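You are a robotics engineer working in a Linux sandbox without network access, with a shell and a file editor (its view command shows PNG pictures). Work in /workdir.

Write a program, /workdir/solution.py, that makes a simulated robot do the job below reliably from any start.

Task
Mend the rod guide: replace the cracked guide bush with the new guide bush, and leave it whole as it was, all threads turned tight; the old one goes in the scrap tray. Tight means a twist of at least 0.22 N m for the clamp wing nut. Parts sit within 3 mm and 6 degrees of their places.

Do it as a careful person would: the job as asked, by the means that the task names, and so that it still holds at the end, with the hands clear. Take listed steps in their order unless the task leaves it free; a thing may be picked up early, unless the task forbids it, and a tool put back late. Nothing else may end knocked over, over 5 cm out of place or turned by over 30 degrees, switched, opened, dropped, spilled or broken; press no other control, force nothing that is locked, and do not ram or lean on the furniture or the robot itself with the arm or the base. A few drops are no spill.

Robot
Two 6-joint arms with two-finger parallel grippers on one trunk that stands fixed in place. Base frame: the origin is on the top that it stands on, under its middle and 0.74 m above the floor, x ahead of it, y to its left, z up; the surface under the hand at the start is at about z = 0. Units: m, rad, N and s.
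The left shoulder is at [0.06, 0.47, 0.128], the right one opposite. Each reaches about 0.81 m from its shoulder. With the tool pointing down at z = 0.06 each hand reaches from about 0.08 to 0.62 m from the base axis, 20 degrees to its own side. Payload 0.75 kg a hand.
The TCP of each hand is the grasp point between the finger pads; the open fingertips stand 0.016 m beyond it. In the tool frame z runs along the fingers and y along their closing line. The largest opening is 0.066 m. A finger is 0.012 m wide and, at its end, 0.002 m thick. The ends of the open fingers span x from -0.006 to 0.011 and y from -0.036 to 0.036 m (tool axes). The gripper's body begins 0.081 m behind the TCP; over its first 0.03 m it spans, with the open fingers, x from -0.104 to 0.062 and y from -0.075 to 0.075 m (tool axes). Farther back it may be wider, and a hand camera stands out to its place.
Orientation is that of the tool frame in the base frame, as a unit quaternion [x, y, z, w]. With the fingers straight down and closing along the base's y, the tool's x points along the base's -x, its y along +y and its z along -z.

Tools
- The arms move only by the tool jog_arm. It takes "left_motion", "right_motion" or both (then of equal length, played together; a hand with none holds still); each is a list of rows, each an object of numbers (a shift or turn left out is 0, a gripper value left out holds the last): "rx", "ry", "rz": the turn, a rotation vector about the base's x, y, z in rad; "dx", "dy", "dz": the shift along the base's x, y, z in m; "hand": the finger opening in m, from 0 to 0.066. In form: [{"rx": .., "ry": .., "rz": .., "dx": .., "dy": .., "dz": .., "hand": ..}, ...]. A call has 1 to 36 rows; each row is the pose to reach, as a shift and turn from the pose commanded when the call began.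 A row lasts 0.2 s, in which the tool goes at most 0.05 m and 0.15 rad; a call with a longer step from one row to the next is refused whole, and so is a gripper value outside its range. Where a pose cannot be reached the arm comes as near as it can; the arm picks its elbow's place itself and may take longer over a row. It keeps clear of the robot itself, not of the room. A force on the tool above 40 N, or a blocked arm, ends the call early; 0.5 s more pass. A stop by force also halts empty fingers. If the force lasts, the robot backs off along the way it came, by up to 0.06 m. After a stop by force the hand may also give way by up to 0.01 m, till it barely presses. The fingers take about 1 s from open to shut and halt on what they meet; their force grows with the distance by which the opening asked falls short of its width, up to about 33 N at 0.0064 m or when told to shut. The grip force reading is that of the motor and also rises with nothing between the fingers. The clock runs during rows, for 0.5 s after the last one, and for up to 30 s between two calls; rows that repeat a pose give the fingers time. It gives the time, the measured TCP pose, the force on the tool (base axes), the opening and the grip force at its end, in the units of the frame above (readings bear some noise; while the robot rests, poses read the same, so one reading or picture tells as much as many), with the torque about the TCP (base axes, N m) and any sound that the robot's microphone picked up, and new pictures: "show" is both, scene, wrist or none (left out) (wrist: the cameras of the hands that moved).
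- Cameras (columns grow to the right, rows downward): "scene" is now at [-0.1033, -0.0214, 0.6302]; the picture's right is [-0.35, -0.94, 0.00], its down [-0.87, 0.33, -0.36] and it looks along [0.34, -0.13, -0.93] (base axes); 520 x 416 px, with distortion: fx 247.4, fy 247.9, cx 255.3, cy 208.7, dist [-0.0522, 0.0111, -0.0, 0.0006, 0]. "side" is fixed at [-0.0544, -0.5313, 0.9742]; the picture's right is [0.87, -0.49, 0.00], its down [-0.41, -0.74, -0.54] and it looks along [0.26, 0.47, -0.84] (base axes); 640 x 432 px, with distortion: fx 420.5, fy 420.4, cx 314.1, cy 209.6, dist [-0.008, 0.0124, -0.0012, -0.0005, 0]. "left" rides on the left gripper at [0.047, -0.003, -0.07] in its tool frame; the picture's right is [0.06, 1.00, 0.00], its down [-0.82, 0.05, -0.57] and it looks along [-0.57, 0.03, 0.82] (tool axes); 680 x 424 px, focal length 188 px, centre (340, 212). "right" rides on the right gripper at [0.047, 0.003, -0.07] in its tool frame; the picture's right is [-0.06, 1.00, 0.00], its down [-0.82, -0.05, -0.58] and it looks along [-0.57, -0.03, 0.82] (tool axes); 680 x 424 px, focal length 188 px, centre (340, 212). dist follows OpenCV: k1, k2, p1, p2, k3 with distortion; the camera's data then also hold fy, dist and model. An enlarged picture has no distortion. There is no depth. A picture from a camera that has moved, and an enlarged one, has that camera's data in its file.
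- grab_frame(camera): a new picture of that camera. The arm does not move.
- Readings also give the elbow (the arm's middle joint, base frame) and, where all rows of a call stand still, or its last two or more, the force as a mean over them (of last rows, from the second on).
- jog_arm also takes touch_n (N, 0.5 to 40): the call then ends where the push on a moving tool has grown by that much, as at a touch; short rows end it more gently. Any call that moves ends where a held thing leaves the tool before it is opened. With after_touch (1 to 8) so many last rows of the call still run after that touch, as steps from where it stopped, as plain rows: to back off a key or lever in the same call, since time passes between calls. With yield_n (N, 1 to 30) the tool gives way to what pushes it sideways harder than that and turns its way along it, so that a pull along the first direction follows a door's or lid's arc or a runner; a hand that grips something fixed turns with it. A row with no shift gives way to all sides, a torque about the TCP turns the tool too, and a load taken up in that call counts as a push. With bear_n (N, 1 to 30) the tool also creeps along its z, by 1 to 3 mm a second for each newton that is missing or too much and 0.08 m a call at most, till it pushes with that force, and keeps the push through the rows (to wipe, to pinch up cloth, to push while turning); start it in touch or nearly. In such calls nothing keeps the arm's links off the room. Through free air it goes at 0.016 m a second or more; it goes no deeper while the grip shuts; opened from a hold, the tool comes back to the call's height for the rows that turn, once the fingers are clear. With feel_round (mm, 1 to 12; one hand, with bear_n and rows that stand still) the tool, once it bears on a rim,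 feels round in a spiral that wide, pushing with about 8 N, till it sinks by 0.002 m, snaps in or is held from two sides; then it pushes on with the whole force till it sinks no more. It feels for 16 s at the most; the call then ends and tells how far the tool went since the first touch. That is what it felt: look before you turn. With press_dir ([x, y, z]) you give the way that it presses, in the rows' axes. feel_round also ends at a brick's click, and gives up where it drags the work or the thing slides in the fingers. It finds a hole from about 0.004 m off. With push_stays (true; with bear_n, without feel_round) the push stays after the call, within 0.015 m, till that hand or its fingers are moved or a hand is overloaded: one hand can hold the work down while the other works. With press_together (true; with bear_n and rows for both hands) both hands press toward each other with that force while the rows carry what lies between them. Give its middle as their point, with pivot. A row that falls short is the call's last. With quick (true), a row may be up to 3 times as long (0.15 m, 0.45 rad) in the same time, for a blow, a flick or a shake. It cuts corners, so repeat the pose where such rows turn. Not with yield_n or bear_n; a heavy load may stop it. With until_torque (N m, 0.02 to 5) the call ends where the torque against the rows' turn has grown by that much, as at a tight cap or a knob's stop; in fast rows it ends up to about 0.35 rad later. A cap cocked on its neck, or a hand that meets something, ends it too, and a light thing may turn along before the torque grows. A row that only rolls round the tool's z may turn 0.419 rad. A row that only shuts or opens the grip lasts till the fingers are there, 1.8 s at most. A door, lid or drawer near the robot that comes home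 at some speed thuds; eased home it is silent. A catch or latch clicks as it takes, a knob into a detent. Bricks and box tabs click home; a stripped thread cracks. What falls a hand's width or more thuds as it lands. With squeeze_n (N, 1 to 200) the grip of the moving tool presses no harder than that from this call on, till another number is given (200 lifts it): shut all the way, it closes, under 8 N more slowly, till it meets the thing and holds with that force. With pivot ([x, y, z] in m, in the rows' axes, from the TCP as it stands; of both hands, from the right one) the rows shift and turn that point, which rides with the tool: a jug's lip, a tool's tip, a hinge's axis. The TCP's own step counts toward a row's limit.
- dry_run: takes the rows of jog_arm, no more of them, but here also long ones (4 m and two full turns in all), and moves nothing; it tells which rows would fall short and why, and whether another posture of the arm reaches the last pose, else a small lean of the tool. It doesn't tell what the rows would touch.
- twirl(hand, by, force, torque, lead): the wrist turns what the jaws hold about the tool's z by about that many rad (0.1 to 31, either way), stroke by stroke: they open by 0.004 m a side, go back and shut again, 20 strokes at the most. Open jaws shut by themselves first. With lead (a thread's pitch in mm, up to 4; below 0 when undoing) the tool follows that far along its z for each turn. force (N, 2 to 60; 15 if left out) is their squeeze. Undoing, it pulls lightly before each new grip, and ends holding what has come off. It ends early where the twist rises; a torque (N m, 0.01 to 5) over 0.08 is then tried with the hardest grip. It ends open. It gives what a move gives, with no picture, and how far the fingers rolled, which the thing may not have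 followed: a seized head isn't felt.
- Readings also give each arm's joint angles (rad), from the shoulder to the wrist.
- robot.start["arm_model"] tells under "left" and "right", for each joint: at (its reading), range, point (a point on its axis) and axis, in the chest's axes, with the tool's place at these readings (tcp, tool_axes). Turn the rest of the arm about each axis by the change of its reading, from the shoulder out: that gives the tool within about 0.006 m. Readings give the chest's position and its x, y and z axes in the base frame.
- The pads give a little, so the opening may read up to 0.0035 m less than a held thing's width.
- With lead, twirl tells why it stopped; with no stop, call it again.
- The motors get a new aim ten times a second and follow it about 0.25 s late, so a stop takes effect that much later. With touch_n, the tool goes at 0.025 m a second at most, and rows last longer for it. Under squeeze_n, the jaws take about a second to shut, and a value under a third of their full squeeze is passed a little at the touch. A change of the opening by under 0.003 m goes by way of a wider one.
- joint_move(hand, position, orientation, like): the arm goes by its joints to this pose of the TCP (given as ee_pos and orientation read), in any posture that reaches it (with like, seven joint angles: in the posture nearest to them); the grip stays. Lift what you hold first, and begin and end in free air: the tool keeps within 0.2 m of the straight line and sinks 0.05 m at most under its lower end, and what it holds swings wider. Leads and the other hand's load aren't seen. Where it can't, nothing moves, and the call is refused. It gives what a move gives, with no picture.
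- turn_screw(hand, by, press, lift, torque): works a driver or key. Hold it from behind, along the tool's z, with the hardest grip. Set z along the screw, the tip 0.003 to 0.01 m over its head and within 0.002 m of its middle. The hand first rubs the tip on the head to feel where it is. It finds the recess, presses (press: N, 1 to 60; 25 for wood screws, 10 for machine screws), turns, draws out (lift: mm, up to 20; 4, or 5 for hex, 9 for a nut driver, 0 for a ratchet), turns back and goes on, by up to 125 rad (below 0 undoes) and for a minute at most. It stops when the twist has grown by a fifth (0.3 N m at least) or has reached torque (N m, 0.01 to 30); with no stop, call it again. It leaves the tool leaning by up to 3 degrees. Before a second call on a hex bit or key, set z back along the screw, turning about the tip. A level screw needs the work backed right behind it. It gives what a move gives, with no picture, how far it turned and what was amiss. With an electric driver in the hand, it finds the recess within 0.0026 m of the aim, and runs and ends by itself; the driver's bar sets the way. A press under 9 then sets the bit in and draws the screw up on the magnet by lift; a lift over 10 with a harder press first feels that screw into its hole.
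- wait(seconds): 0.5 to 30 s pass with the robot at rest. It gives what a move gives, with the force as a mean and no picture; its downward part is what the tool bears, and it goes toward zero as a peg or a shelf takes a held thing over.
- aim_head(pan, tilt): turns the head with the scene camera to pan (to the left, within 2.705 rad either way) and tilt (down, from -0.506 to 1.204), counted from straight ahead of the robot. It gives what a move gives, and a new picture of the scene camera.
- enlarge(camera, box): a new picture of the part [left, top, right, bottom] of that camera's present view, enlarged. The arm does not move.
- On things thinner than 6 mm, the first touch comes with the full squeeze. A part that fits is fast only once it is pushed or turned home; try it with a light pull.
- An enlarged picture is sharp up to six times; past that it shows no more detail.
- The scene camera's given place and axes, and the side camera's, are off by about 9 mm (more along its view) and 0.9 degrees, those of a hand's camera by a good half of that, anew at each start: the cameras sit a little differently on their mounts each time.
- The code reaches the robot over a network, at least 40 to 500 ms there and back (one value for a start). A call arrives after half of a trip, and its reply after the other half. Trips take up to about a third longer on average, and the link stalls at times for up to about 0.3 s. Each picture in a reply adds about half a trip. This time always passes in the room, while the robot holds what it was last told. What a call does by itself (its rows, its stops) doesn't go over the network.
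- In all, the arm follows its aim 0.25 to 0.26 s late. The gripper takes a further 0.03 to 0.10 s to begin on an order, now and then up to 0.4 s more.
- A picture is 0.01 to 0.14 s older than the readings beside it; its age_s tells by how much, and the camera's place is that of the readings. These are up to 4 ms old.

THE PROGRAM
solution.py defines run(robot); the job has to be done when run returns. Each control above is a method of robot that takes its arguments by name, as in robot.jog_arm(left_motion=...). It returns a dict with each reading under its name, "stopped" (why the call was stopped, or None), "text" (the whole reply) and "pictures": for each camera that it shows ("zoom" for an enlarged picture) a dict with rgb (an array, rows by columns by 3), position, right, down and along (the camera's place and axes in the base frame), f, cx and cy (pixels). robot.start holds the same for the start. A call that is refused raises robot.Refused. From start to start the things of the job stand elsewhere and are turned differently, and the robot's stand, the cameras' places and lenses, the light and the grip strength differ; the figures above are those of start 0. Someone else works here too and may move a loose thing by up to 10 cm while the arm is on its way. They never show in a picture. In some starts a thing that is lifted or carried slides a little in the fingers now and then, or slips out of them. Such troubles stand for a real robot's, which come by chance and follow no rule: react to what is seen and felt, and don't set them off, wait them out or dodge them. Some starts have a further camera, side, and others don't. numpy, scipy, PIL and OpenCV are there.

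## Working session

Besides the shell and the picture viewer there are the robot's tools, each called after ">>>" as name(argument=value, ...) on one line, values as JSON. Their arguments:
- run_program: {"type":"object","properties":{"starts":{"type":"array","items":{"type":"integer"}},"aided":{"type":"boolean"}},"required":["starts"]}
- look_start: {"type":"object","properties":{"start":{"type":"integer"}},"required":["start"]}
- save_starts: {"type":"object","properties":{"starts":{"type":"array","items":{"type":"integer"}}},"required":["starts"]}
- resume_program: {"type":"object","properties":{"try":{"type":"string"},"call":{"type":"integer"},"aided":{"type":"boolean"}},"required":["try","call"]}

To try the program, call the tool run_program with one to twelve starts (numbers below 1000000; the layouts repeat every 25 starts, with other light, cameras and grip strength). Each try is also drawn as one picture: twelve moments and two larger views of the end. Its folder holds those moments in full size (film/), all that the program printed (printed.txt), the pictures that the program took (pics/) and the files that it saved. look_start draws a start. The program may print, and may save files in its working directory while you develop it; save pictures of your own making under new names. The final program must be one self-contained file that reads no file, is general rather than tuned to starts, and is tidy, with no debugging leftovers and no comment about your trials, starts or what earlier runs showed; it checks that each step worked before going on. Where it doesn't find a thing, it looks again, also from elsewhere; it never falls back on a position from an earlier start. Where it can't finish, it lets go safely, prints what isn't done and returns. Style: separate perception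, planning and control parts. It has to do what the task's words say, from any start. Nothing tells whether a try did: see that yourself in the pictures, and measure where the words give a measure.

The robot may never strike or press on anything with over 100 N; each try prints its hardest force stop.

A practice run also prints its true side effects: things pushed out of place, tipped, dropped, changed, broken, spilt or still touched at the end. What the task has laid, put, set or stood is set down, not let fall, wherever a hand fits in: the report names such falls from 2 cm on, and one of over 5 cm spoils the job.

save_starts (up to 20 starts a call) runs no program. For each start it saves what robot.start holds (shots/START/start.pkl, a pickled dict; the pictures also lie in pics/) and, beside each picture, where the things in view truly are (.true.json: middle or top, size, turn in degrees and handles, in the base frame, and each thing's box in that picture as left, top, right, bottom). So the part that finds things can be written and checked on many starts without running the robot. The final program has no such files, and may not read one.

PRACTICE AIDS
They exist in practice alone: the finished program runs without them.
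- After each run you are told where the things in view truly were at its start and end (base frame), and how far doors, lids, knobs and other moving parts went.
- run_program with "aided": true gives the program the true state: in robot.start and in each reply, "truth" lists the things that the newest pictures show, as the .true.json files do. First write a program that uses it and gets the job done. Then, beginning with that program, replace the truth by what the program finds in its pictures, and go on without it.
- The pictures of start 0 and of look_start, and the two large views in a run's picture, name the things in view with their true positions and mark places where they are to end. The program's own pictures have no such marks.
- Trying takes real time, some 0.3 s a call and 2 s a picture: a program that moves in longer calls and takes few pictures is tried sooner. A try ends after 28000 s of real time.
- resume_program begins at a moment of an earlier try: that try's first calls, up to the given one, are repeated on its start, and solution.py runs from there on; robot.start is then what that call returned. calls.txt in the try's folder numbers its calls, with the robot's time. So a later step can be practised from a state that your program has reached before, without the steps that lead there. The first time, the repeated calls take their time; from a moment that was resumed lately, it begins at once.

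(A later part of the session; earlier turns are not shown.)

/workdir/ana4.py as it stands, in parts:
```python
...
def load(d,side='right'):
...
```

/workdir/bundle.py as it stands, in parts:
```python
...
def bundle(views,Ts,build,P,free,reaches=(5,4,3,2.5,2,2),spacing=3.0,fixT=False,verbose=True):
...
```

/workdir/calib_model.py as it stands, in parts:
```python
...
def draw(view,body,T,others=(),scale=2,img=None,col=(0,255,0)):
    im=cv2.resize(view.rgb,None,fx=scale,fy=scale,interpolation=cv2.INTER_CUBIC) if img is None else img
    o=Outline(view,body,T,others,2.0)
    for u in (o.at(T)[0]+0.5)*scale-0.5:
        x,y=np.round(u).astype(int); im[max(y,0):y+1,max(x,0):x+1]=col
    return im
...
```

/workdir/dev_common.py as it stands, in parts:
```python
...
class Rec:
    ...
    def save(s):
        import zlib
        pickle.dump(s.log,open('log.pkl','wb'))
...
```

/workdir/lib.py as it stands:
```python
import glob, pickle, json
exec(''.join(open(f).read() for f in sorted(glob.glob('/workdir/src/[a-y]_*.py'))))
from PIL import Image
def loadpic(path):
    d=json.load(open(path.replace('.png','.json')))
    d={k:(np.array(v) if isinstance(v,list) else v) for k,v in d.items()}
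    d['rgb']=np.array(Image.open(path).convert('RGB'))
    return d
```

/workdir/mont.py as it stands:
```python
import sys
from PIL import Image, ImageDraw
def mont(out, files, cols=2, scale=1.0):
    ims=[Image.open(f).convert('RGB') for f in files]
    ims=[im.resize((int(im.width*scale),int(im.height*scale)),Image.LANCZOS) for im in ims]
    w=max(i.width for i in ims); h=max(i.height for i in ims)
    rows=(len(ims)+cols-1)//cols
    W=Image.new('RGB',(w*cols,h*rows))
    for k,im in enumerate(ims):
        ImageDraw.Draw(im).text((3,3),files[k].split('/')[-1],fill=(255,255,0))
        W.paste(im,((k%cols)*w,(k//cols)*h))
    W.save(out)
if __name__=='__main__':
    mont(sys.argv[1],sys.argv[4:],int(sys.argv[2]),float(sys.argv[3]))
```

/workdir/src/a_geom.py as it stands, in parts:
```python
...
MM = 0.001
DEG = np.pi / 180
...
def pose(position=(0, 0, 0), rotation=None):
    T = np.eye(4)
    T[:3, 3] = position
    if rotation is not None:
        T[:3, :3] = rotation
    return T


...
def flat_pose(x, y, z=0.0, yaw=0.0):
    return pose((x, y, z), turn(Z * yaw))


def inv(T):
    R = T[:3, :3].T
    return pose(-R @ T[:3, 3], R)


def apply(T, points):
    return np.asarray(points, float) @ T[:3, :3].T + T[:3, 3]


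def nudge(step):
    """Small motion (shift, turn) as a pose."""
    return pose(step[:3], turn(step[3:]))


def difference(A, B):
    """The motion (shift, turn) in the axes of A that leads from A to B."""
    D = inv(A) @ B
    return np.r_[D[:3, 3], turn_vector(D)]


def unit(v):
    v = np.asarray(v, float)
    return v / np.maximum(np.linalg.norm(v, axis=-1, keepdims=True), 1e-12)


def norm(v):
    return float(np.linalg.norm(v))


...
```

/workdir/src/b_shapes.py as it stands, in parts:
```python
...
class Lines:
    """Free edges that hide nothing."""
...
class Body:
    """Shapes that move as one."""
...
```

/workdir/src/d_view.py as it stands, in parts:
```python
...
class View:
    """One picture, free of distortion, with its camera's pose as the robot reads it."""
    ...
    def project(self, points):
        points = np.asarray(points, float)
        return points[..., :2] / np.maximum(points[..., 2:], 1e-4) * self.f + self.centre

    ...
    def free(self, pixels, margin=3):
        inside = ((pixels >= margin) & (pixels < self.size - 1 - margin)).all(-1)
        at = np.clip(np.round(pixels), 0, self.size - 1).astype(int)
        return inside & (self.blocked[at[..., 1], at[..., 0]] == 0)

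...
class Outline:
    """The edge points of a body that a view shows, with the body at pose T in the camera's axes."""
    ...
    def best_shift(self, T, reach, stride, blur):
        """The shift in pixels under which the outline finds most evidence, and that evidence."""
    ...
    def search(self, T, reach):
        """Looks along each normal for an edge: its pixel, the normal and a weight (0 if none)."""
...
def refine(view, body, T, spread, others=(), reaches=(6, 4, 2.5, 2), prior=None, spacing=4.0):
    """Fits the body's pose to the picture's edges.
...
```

View /workdir/tmp/a.png

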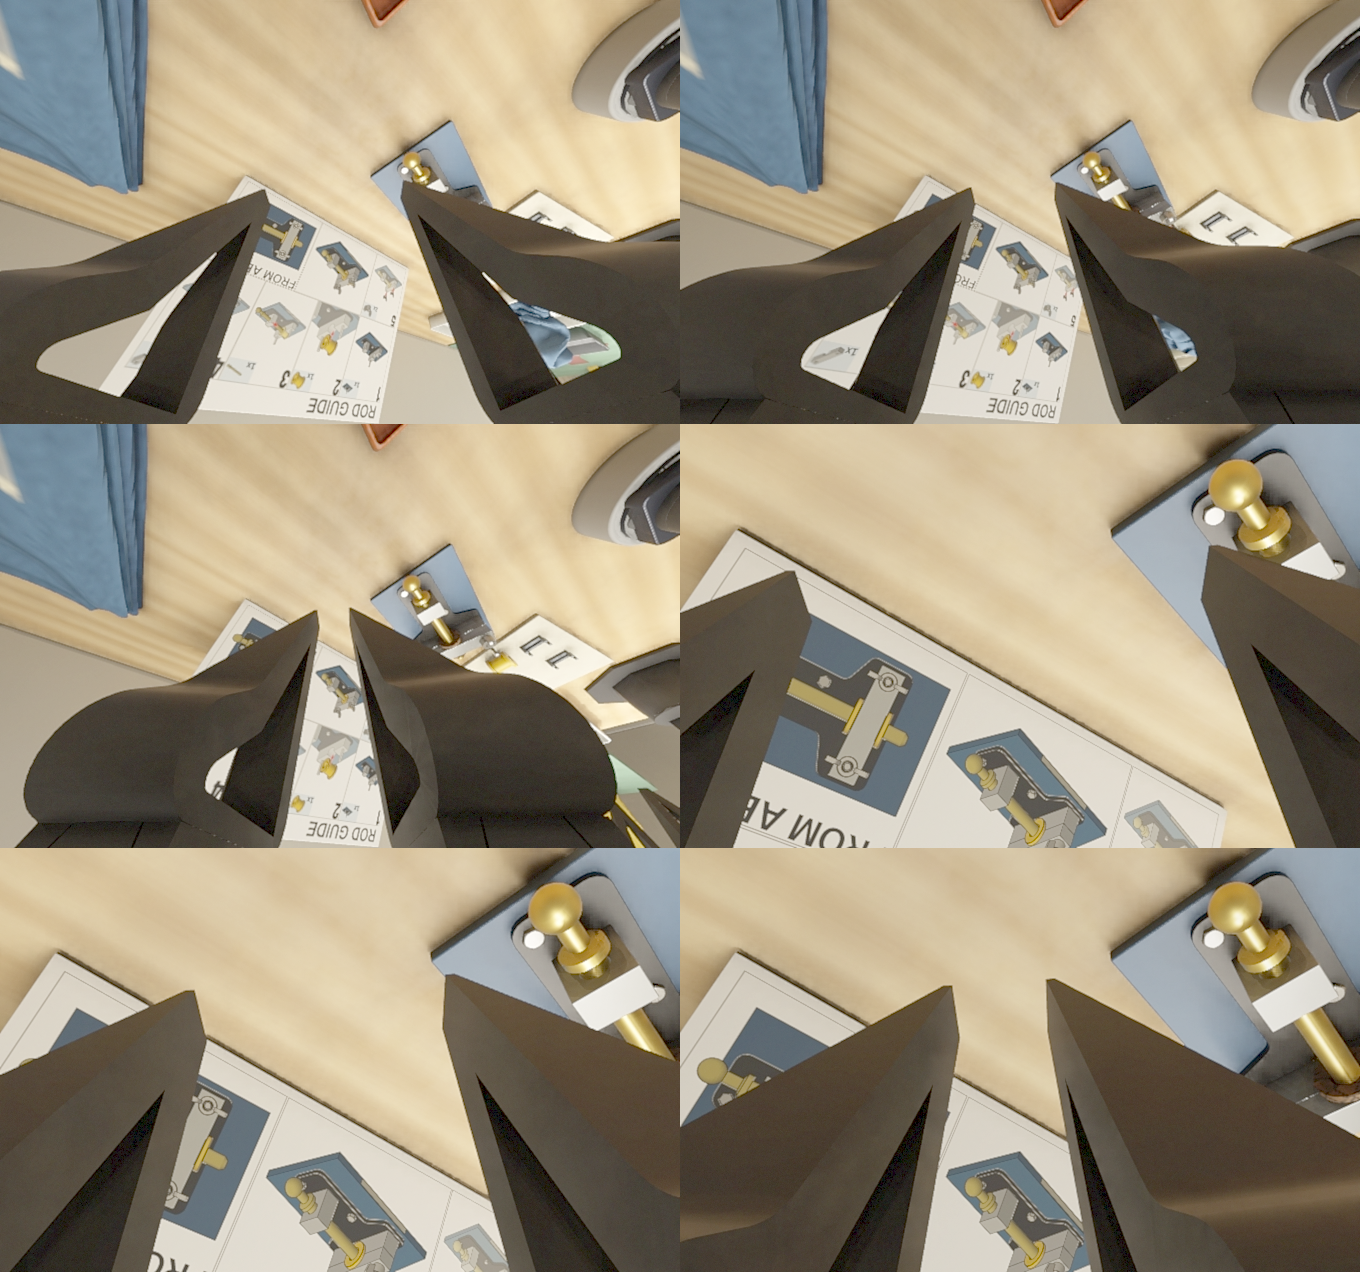

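```bash
cd /workdir && cat > calib_finger.py <<'E'
from bundle import *
from scipy.optimize import least_squares
F0=dict(ax=-1.4,az=16,ay=0,bx=8.2,bz=16,by=0,cx=-8.5,cy=0,dy=1.5,ex=12,ey=16)
def segs(p,w):
    g=type('o',(),{k:v*MM for k,v in p.items()}); seg=[]
    for s in (-1,1):
        P=lambda x,y,z:np.array((x,s*(w/2+y),z))
        A,B,C,D,E=P(g.ax,g.ay,g.az),P(g.bx,g.by,g.bz),P(g.cx,g.cy,-0.040),P(g.bx,g.dy,g.bz),P(g.ex,g.ey,-0.014)
        sh=lambda a,b,t0,t1:(a+t0*(b-a),a+t1*(b-a))
        seg+=[sh(A,B,.12,.88),sh(A,C,.03,.9),sh(D,E,.05,.9)]
    return seg
def finger(p,w): return Body(Lines(segs(p,w)))
def pics(d):
    LOG=pickle.load(open(d+'/log.pkl','rb')); last=None; out=[]
    for name,k,r in LOG[1:]:
        if 'left_ee_pos' in r: last=r
        for c,p in r.get('pictures',{}).items():
            side=k.get('camera',c)
            if side in('left','right'): out.append((side,c,last,p))
    return out
def E_(r,side): return pose(r[side+'_ee_pos'],Rotation.from_quat(r[side+'_orientation']).as_matrix())
NOM={'right':pose((0.0472,0.0028,-0.0698),Rotation.from_matrix(np.array([(-0.0596,0.9982,0.0001),(-0.8167,-0.0487,-0.5749),(-0.5739,-0.0344,0.8182)]).T).as_matrix()),
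     'left':pose((0.0472,-0.0028,-0.0698),Rotation.from_matrix(np.array([(0.0596,0.9982,-0.0001),(-0.8167,0.0487,-0.5749),(-0.5739,0.0344,0.8182)]).T).as_matrix())}
def rough(v,b,T0):
    best=(-1,None)
    for dz in np.arange(-.04,.041,.002):
        T=pose((0,0,dz))@T0
        o=Outline(v,b,T,(),5); keep=o.points[:,2]>-0.005; o.points,o.tangents=o.points[keep],o.tangents[keep]
        sh,e=o.best_shift(T,45,2,3)
        if e>best[0]: best=(e,pose(np.r_[sh/v.f*(0.09+dz),0])@T)
    return best
if __name__=='__main__':
    np.set_printoptions(linewidth=200,suppress=True,precision=2)
    groups=[]
    for d in sorted(glob.glob('runs/006*')):
        P=pics(d)
        for side,six in (('left',P[:6]),('right',P[6:12])):
            vs=[(View(p),w) for (s,c,r,p),w in zip(six,(.066,.066,.04,.04,.015,.015))]
            e,T=rough(vs[2][0],finger(F0,.04),inv(NOM[side]))
            T=refine(vs[2][0],finger(F0,.04),T,[.004]*3+[.005]*3,reaches=(8,6,4)).T
            groups.append([d,side,vs,T]); print(d,side,round(e,2),difference(NOM[side],inv(T))[:3]*1e3)
    p=dict(F0); free=['ay','bx','by','cx','cy','dy','ex','ey','bz']
    for reach in (10,7,5,3,2,2):
        data=[]
        for gi,(d,side,vs,T) in enumerate(groups):
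            for v,w in vs:
                t=np.linspace(0,1,14)[:,None]
                o=Outline(v,finger(p,w),T); S=segs(p,w)
                o.points=np.vstack([a+t*(b-a) for a,b in S]); o.tangents=np.vstack([np.tile(unit(b-a),(14,1)) for a,b in S])
                tg,n,wt=o.search(T,reach*(2 if v.f>200 and reach>3 else 1)); wt=wt*v.free(tg); data.append((gi,v,w,tg,n,wt))
        def unpack(x):
            q={**p,**dict(zip(free,x))}; Ts=[g[3]@nudge(x[len(free)+6*i:][:6]*[MM,MM,MM,DEG,DEG,DEG]) for i,g in enumerate(groups)]
            return q,Ts
        def res(x):
            q,Ts=unpack(x); out=[]; pts={w:np.vstack([a+t*(b-a) for a,b in segs(q,w)]) for w in (.066,.04,.015)}
            for gi,v,w,tg,n,wt in data: out.append(((v.project(apply(Ts[gi],pts[w]))-tg)*n).sum(1)*wt)
            for g,T in zip(groups,Ts): out.append(difference(NOM[g[1]],inv(T))/np.r_[.01,.01,.02,[DEG]*3]*0.3)
            return np.concatenate(out)
        r=least_squares(res,np.r_[[p[k] for k in free],np.zeros(6*len(groups))],loss='cauchy',f_scale=reach*.2,max_nfev=15)
        p,Ts=unpack(r.x)
        for g,T in zip(groups,Ts): g[3]=T
        print(reach,np.median(np.abs(r.fun[r.fun!=0])),{k:round(float(p[k]),2) for k in free})
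    for d,side,vs,T in groups:
        x=difference(NOM[side],inv(T)); print(d,side,x[:3]*1e3,x[3:]/DEG)
    pickle.dump((p,[(g[0],g[1],g[3]) for g in groups]),open('tmp/finger.pkl','wb'))
    d,side,vs,T=groups[5]
    ims=[draw(v,finger(p,w),T,scale=1) for v,w in vs]
    Image.fromarray(np.vstack([np.hstack(ims[:2]),np.hstack(ims[4:])])).save('tmp/a.png')
E
time python3 calib_finger.py
```

```text
runs/006_start10 left 0.91 [-2.17 -0.67  8.73]
runs/006_start10 right 0.85 [ 1.44 -3.84 -4.98]
runs/006_start3 left 0.88 [-4.72  1.59 -2.07]
runs/006_start3 right 0.88 [ 2.34 -3.95  3.87]
runs/006_start4 left 0.86 [ 0.28 -0.13  4.67]
runs/006_start4 right 0.77 [-0.43 -0.31 19.32]
runs/006_start5 left 0.86 [2.58 2.65 7.24]
runs/006_start5 right 0.78 [-3.77 -4.88 -0.75]
10 0.23673293807118523 {'ay': -0.16, 'bx': 8.28, 'by': 0.02, 'cx': -19.88, 'cy': 4.22, 'dy': 1.45, 'ex': 13.66, 'ey': 15.07, 'bz': 16.27}
7 0.2283283348334651 {'ay': -0.1, 'bx': 8.48, 'by': -0.03, 'cx': -22.2, 'cy': 5.58, 'dy': 1.57, 'ex': 14.12, 'ey': 15.01, 'bz': 16.01}
5 0.21839267968076986 {'ay': -0.1, 'bx': 8.47, 'by': -0.02, 'cx': -22.0, 'cy': 5.65, 'dy': 1.58, 'ex': 14.29, 'ey': 15.08, 'bz': 16.1}
3 0.21703421985255206 {'ay': -0.1, 'bx': 8.45, 'by': -0.01, 'cx': -21.93, 'cy': 5.65, 'dy': 1.59, 'ex': 14.32, 'ey': 15.09, 'bz': 16.12}
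2 0.2106667095198031 {'ay': -0.11, 'bx': 8.43, 'by': -0.01, 'cx': -21.93, 'cy': 5.65, 'dy': 1.61, 'ex': 14.32, 'ey': 15.08, 'bz': 16.15}
2 0.21046421954442976 {'ay': -0.11, 'bx': 8.43, 'by': -0.01, 'cx': -21.94, 'cy': 5.65, 'dy': 1.61, 'ex': 14.31, 'ey': 15.08, 'bz': 16.15}
runs/006_start10 left [-3.04 -1.89  8.98] [-0.07  0.21  0.01]
runs/006_start10 right [ 2.13 -3.77 -7.88] [ 0.29 -0.16  0.29]
runs/006_start3 left [-5.99  1.59 -3.42] [ 0.36  0.28 -0.24]
runs/006_start3 right [ 3.57 -4.97  2.84] [-0.24 -0.44  0.26]
runs/006_start4 left [-0.56 -1.31  4.  ] [-0.2   0.49  0.07]
runs/006_start4 right [ 0.05 -1.64 21.06] [ 0.1  -0.34 -0.33]
runs/006_start5 left [1.9  1.66 6.87] [-0.06  0.55 -0.21]
runs/006_start5 right [-2.98 -5.8  -2.33] [-0.06 -0.56 -0.16]
real	0m6.010s
user	0m8.813s
sys	0m0.393s
```

View /workdir/tmp/a.png

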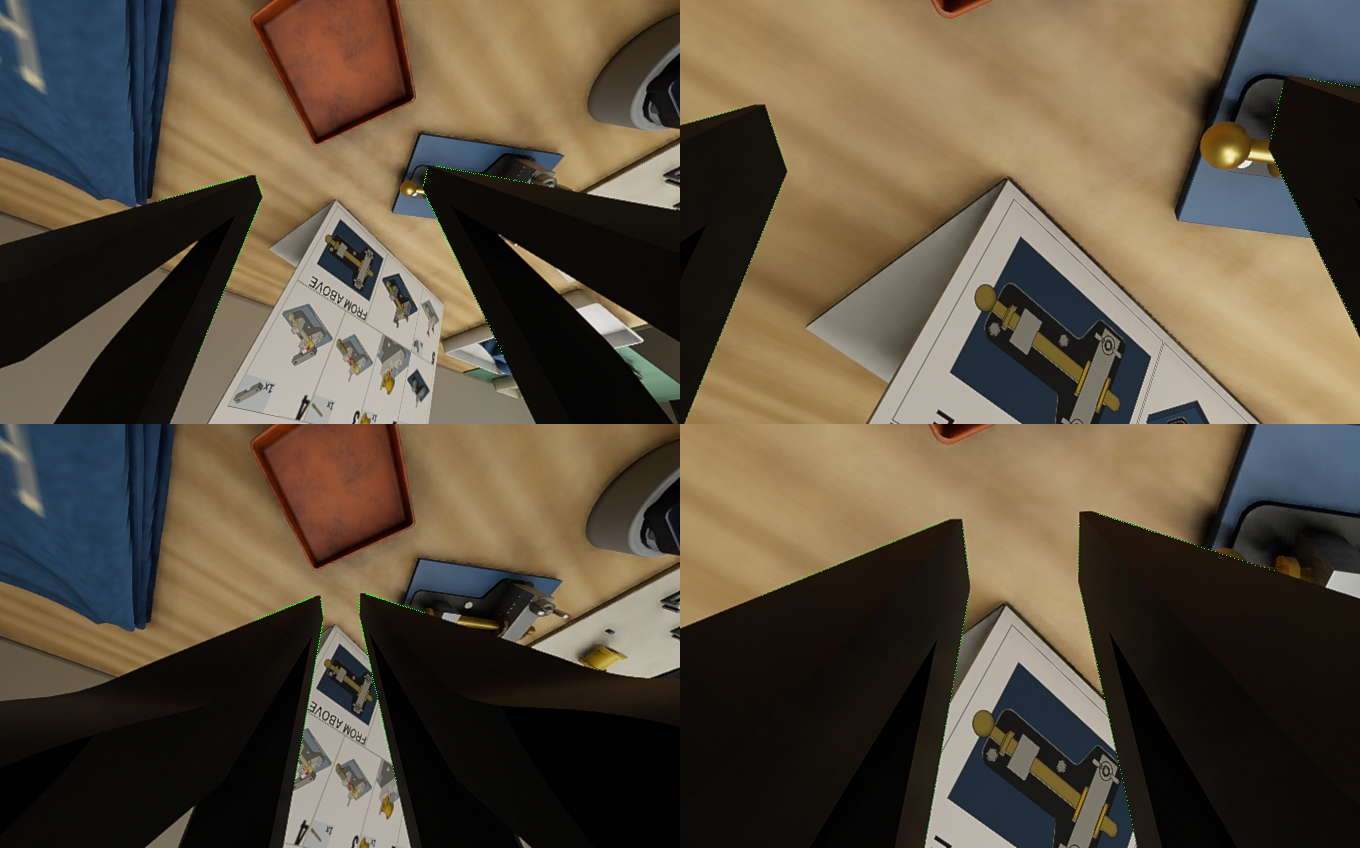

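```bash
cd /workdir
python3 mont.py tmp/a.png 2 1 runs/003_start0/pics/{005,012,016,020,023,030}_zoom.png; python3 -c "
import pickle;print({k:round(float(v),1) for k,v in pickle.load(open('tmp/bundle.pkl','rb'))[1].items()})"
```

```text
{'px': 100.0, 'py': 64.8, 'pz': 12.4, 'bz': 18.4, 'sx0': -51.9, 'sx1': -28.2, 'sy': 54.0, 'cz': 59.6, 'stud': 42.2, 'sr': 4.0, 'stop': 78.0, 'nr': 8.6, 'nz': 71.7, 'rx0': 42.6, 'rx1': 64.3, 'ry': 15.9, 'rz': 58.1, 'rr': 7.0, 'tip': -80.0, 'ballx': 102.9, 'ballr': 10.8, 'col0': 72.5, 'col1': 77.7, 'colr': 10.9, 'fl': 17.6, 'fr': 17.0, 'ft': 4.7, 'az': 42.0, 'ny': 26.1, 'ex': 92.3, 'wx': -15.0, 'wy': 58.2, 'dx0': 5.0, 'lx': -63.1}
```

View /workdir/tmp/a.png

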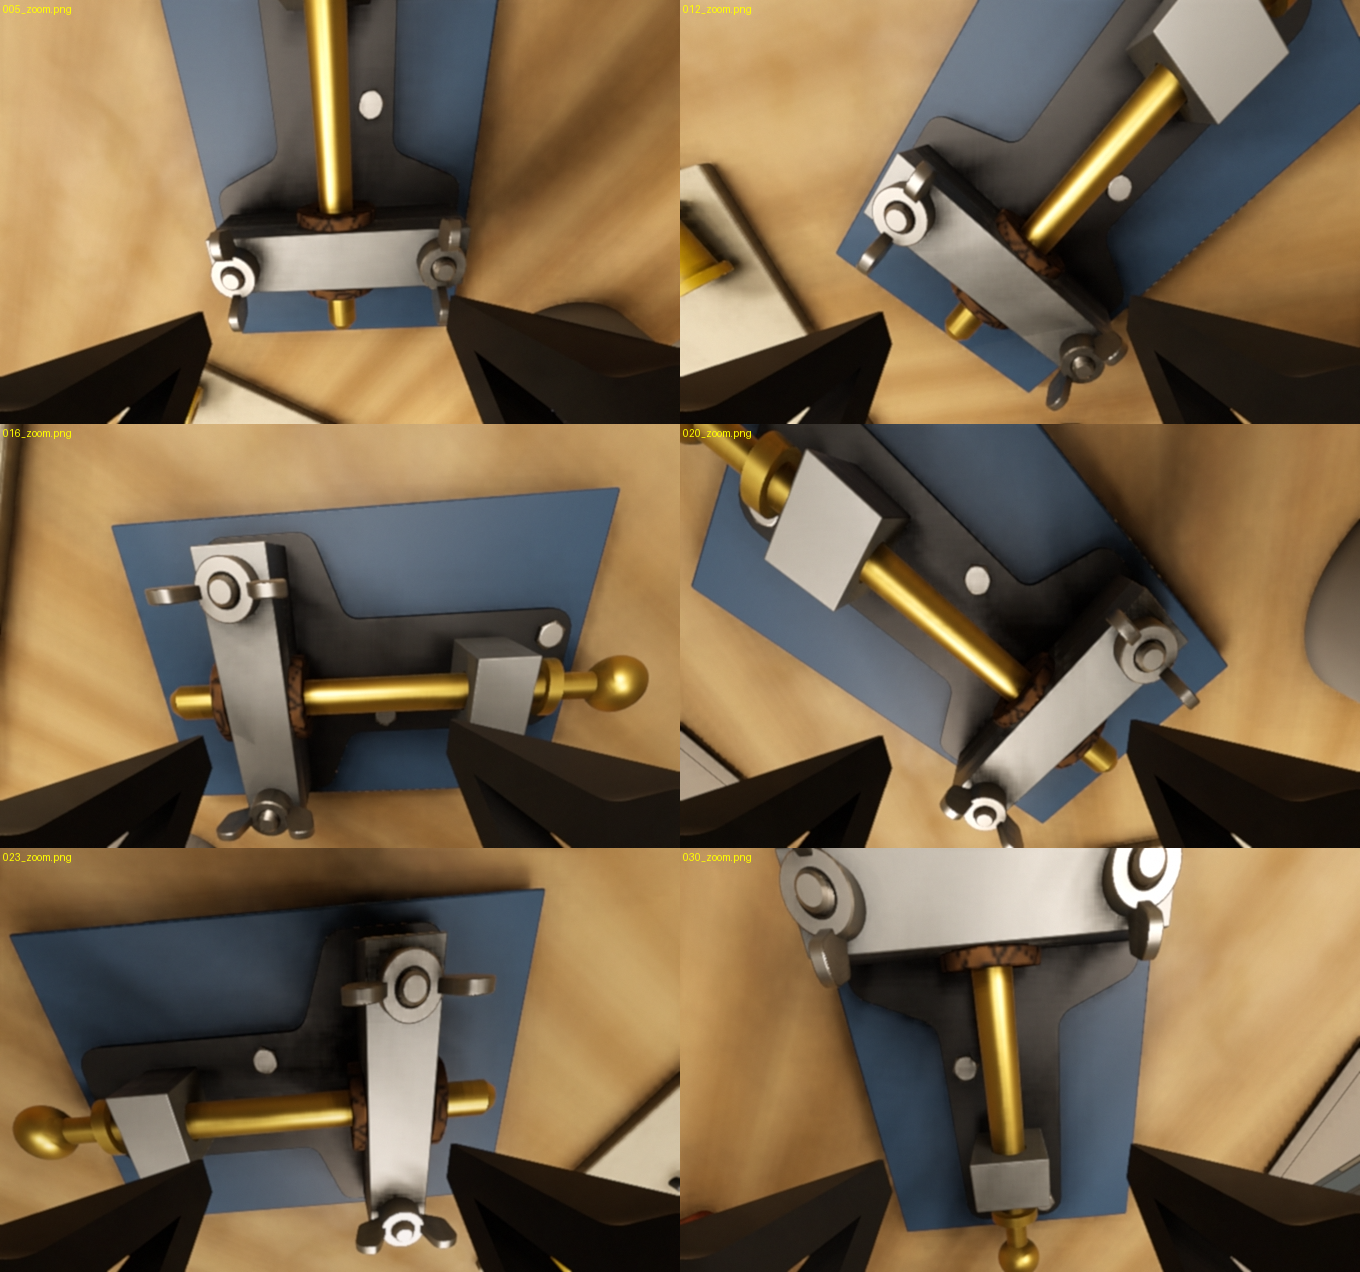

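```bash
cd /workdir && cat > tmp/t.py <<'E'
import sys; sys.path.insert(0,'/workdir')
from lib import *
np.set_printoptions(linewidth=200,suppress=True,precision=3)
T={}
for k in range(12):
    d={}
    for f in glob.glob(f'shots/{k}/pics/*.true.json'):
        j=json.load(open(f)); j=j if isinstance(j,list) else j.get('things',j)
        for t in j: d.setdefault(t['name'],[]).append(t)
    T[k]=d
for n,v in T[0].items(): print({a:b for a,b in v[0].items() if a not in('box',)})
E
python3 tmp/t.py
```

```text
{'name': 'rod guide', 'centre': [0.198, -0.034, 0.038], 'size': [0.2, 0.13, 0.075], 'yaw': -55.0, 'tilt': 0, 'foot_top_z': [0.0, 0.075]}
{'name': 'new guide bush', 'centre': [0.216, 0.152, 0.027], 'size': [0.035, 0.034, 0.034], 'yaw': 9.0, 'tilt': 0, 'foot_top_z': [0.01, 0.044]}
{'name': 'shift rod', 'centre': [0.208, -0.048, 0.042], 'size': [0.193, 0.022, 0.022], 'yaw': -55.0, 'tilt': 0, 'foot_top_z': [0.031, 0.053]}
{'name': 'bush clamp', 'centre': [0.176, -0.001, 0.051], 'size': [0.024, 0.108, 0.017], 'yaw': -55.0, 'tilt': 0, 'foot_top_z': [0.042, 0.059]}
{'name': 'clamp wing nut', 'centre': [0.141, -0.026, 0.071], 'size': [0.04, 0.018, 0.024], 'yaw': -55.0, 'tilt': 0, 'foot_top_z': [0.059, 0.083]}
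{'name': 'cracked guide bush', 'centre': [0.176, -0.001, 0.042], 'size': [0.035, 0.034, 0.034], 'yaw': -55.0, 'tilt': 0, 'foot_top_z': [0.025, 0.059]}
{'name': 'scrap tray', 'top': [0.11, -0.29, 0.004], 'size': [0.12, 0.12], 'yaw': -127.0}
{'name': 'blue work t-shirt', 'centre': [0.404, 0.557, 0.048], 'corners': [[0.279, 0.481, 0.017], [0.493, 0.443, 0.014], [0.528, 0.561, 0.031], [0.346, 0.648, 0.108]], 'top_z': 0.147, 'own_corners': [[0.42, 0.581, 0.071], [0.314, 0.531, 0.005], [0.39, 0.574, 0.005], [0.468, 0.439, 0.005]], 'lies_open': 0.13, 'neck': [0.419, 0.511, 0.01]}
{'name': 'wash basket', 'centre': [0.398, 0.55, 0.02], 'size': [0.31, 0.39, 0.04], 'yaw': -90.0, 'tilt': 0, 'foot_top_z': [0.0, 0.04]}
{'name': 'folded work t-shirt', 'centre': [0.387, -0.594, 0.029], 'size': [0.286, 0.372, 0.02], 'yaw': -89.0, 'tilt': 0, 'foot_top_z': [0.02, 0.039]}
{'name': 'rod guide leaflet', 'centre': [0.492, -0.126, 0.133], 'size': [0.42, 0.193, 0.265], 'yaw': -77.0, 'tilt': 0, 'foot_top_z': [0.0, 0.265]}
{'name': 'first cream parts board', 'centre': [0.131, 0.247, 0.013], 'size': [0.24, 0.23, 0.026], 'yaw': -91.0, 'tilt': 0, 'foot_top_z': [0.0, 0.026]}
```

```bash
cd /workdir && cat >> tmp/t.py <<'E'
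print()
img=np.full((1200,1600,3),255,np.uint8)
for k in range(12):
    d=T[k]; ox,oy=(k%4)*400+200,(k//4)*400+330
    px=lambda p:(int(ox-p[1]*480),int(oy-p[0]*480))
    def rect(t,col,size=None):
        c=t.get('centre',t.get('top')); s=size or t['size']; F=flat_pose(c[0],c[1],0,t['yaw']*DEG)
        pts=apply(F,[(a*s[0]/2,b*s[1]/2,0) for a,b in((1,1),(1,-1),(-1,-1),(-1,1))])
        cv2.polylines(img,[np.array([px(p) for p in pts])],True,col,1)
    for n,col in(('rod guide',(0,0,255)),('scrap tray',(255,0,0)),('rod guide leaflet',(0,0,0)),('first cream parts board',(160,140,60)),('new guide bush',(255,160,0)),('bush clamp',(90,90,90)),('folded work t-shirt',(0,160,200)),('wash basket',(0,200,0))):
        if n in d: rect(d[n][0],col)
    cv2.circle(img,px((0,0)),3,(0,0,0),-1); cv2.circle(img,px((.06,-.47)),5,(0,0,0),-1); cv2.putText(img,str(k),(ox-190,oy-300),0,.7,(0,0,0))
    g=d['rod guide'][0]; G=flat_pose(*g['centre'][:2],0,g['yaw']*DEG); l=d['rod guide leaflet'][0]; L=flat_pose(*l['centre'][:2],0,l['yaw']*DEG)
    n=apply(G,[(-.04,-.042,0),(-.04,.042,0),(.2,0,0)]); cv2.circle(img,px(n[2]),4,(200,120,0),-1)
    print(k,'pole',np.linalg.norm(n,axis=1),'leaflet',apply(inv(L),n)[:,:2].T.ravel(),'shoulder',np.linalg.norm(n-(.06,-.47,0),axis=1), l['size'])
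Image.fromarray(img).save('tmp/a.png')
E
python3 tmp/t.py | tail -12
```

```text
0 pole [0.143 0.211 0.37 ] leaflet [-0.177 -0.209  0.03  -0.32  -0.242 -0.191] shoulder [0.452 0.515 0.371] [0.42, 0.193, 0.265]
1 pole [0.104 0.182 0.319] leaflet [-0.114 -0.137  0.106 -0.407 -0.327 -0.301] shoulder [0.454 0.495 0.288] [0.42, 0.193, 0.265]
2 pole [0.215 0.283 0.223] leaflet [ 0.086  0.124  0.319 -0.298 -0.223 -0.37 ] shoulder [0.495 0.467 0.265] [0.42, 0.193, 0.265]
3 pole [0.205 0.285 0.291] leaflet [-0.108 -0.092  0.135 -0.304 -0.222 -0.309] shoulder [0.511 0.521 0.278] [0.42, 0.193, 0.265]
4 pole [0.142 0.216 0.36 ] leaflet [ 0.096  0.041  0.25  -0.326 -0.263 -0.137] shoulder [0.455 0.51  0.34 ] [0.42, 0.193, 0.265]
5 pole [0.262 0.344 0.419] leaflet [ 0.013  0.012  0.253 -0.237 -0.153 -0.19 ] shoulder [0.468 0.512 0.31 ] [0.42, 0.193, 0.265]
6 pole [0.184 0.255 0.22 ] leaflet [ 0.033  0.07   0.267 -0.256 -0.181 -0.324] shoulder [0.51  0.491 0.271] [0.42, 0.193, 0.265]
7 pole [0.219 0.303 0.36 ] leaflet [-0.136 -0.137  0.103 -0.258 -0.174 -0.212] shoulder [0.496 0.531 0.312] [0.42, 0.193, 0.265]
8 pole [0.194 0.256 0.424] leaflet [ 0.089  0.039  0.256 -0.333 -0.266 -0.155] shoulder [0.443 0.513 0.4  ] [0.42, 0.193, 0.265]
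9 pole [0.2   0.255 0.164] leaflet [ 0.067  0.121  0.278 -0.268 -0.204 -0.391] shoulder [0.535 0.499 0.316] [0.42, 0.193, 0.265]
10 pole [0.174 0.257 0.342] leaflet [-0.034 -0.049  0.195 -0.355 -0.272 -0.272] shoulder [0.472 0.506 0.284] [0.42, 0.193, 0.265]Traceback (most recent call last):
  File "/workdir/tmp/t.py", line 24, in <module>
    g=d['rod guide'][0]; G=flat_pose(*g['centre'][:2],0,g['yaw']*DEG); l=d['rod guide leaflet'][0]; L=flat_pose(*l['centre'][:2],0,l['yaw']*DEG)
                                                                         ~^^^^^^^^^^^^^^^^^^^^^
KeyError: 'rod guide leaflet'
```

View /workdir/tmp/a.png

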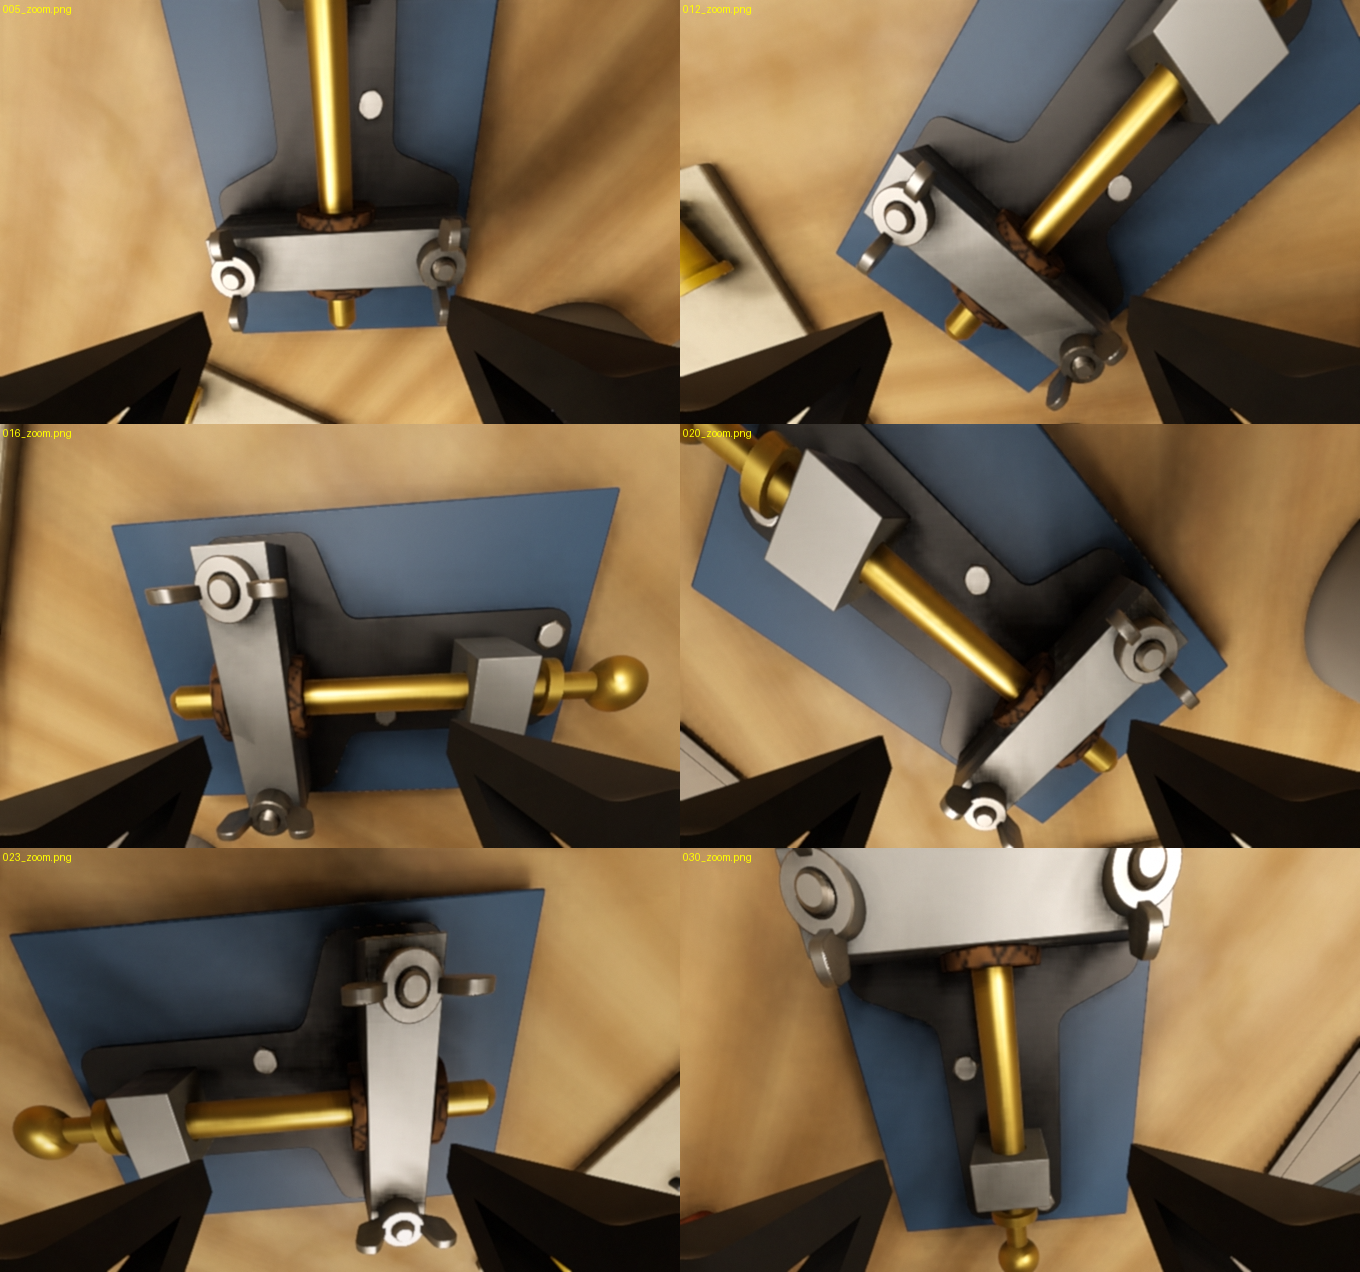

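```bash
cd /workdir && sed -i "s/l=d\['rod guide leaflet'\]\[0\]/l=d.get('rod guide leaflet',T[0]['rod guide leaflet'])[0]/" tmp/t.py && python3 tmp/t.py | tail -1
```

```text
11 pole [0.181 0.248 0.404] leaflet [-0.104 -0.101  0.137 -0.325 -0.241 -0.291] shoulder [0.383 0.426 0.23 ] [0.42, 0.193, 0.265]
```

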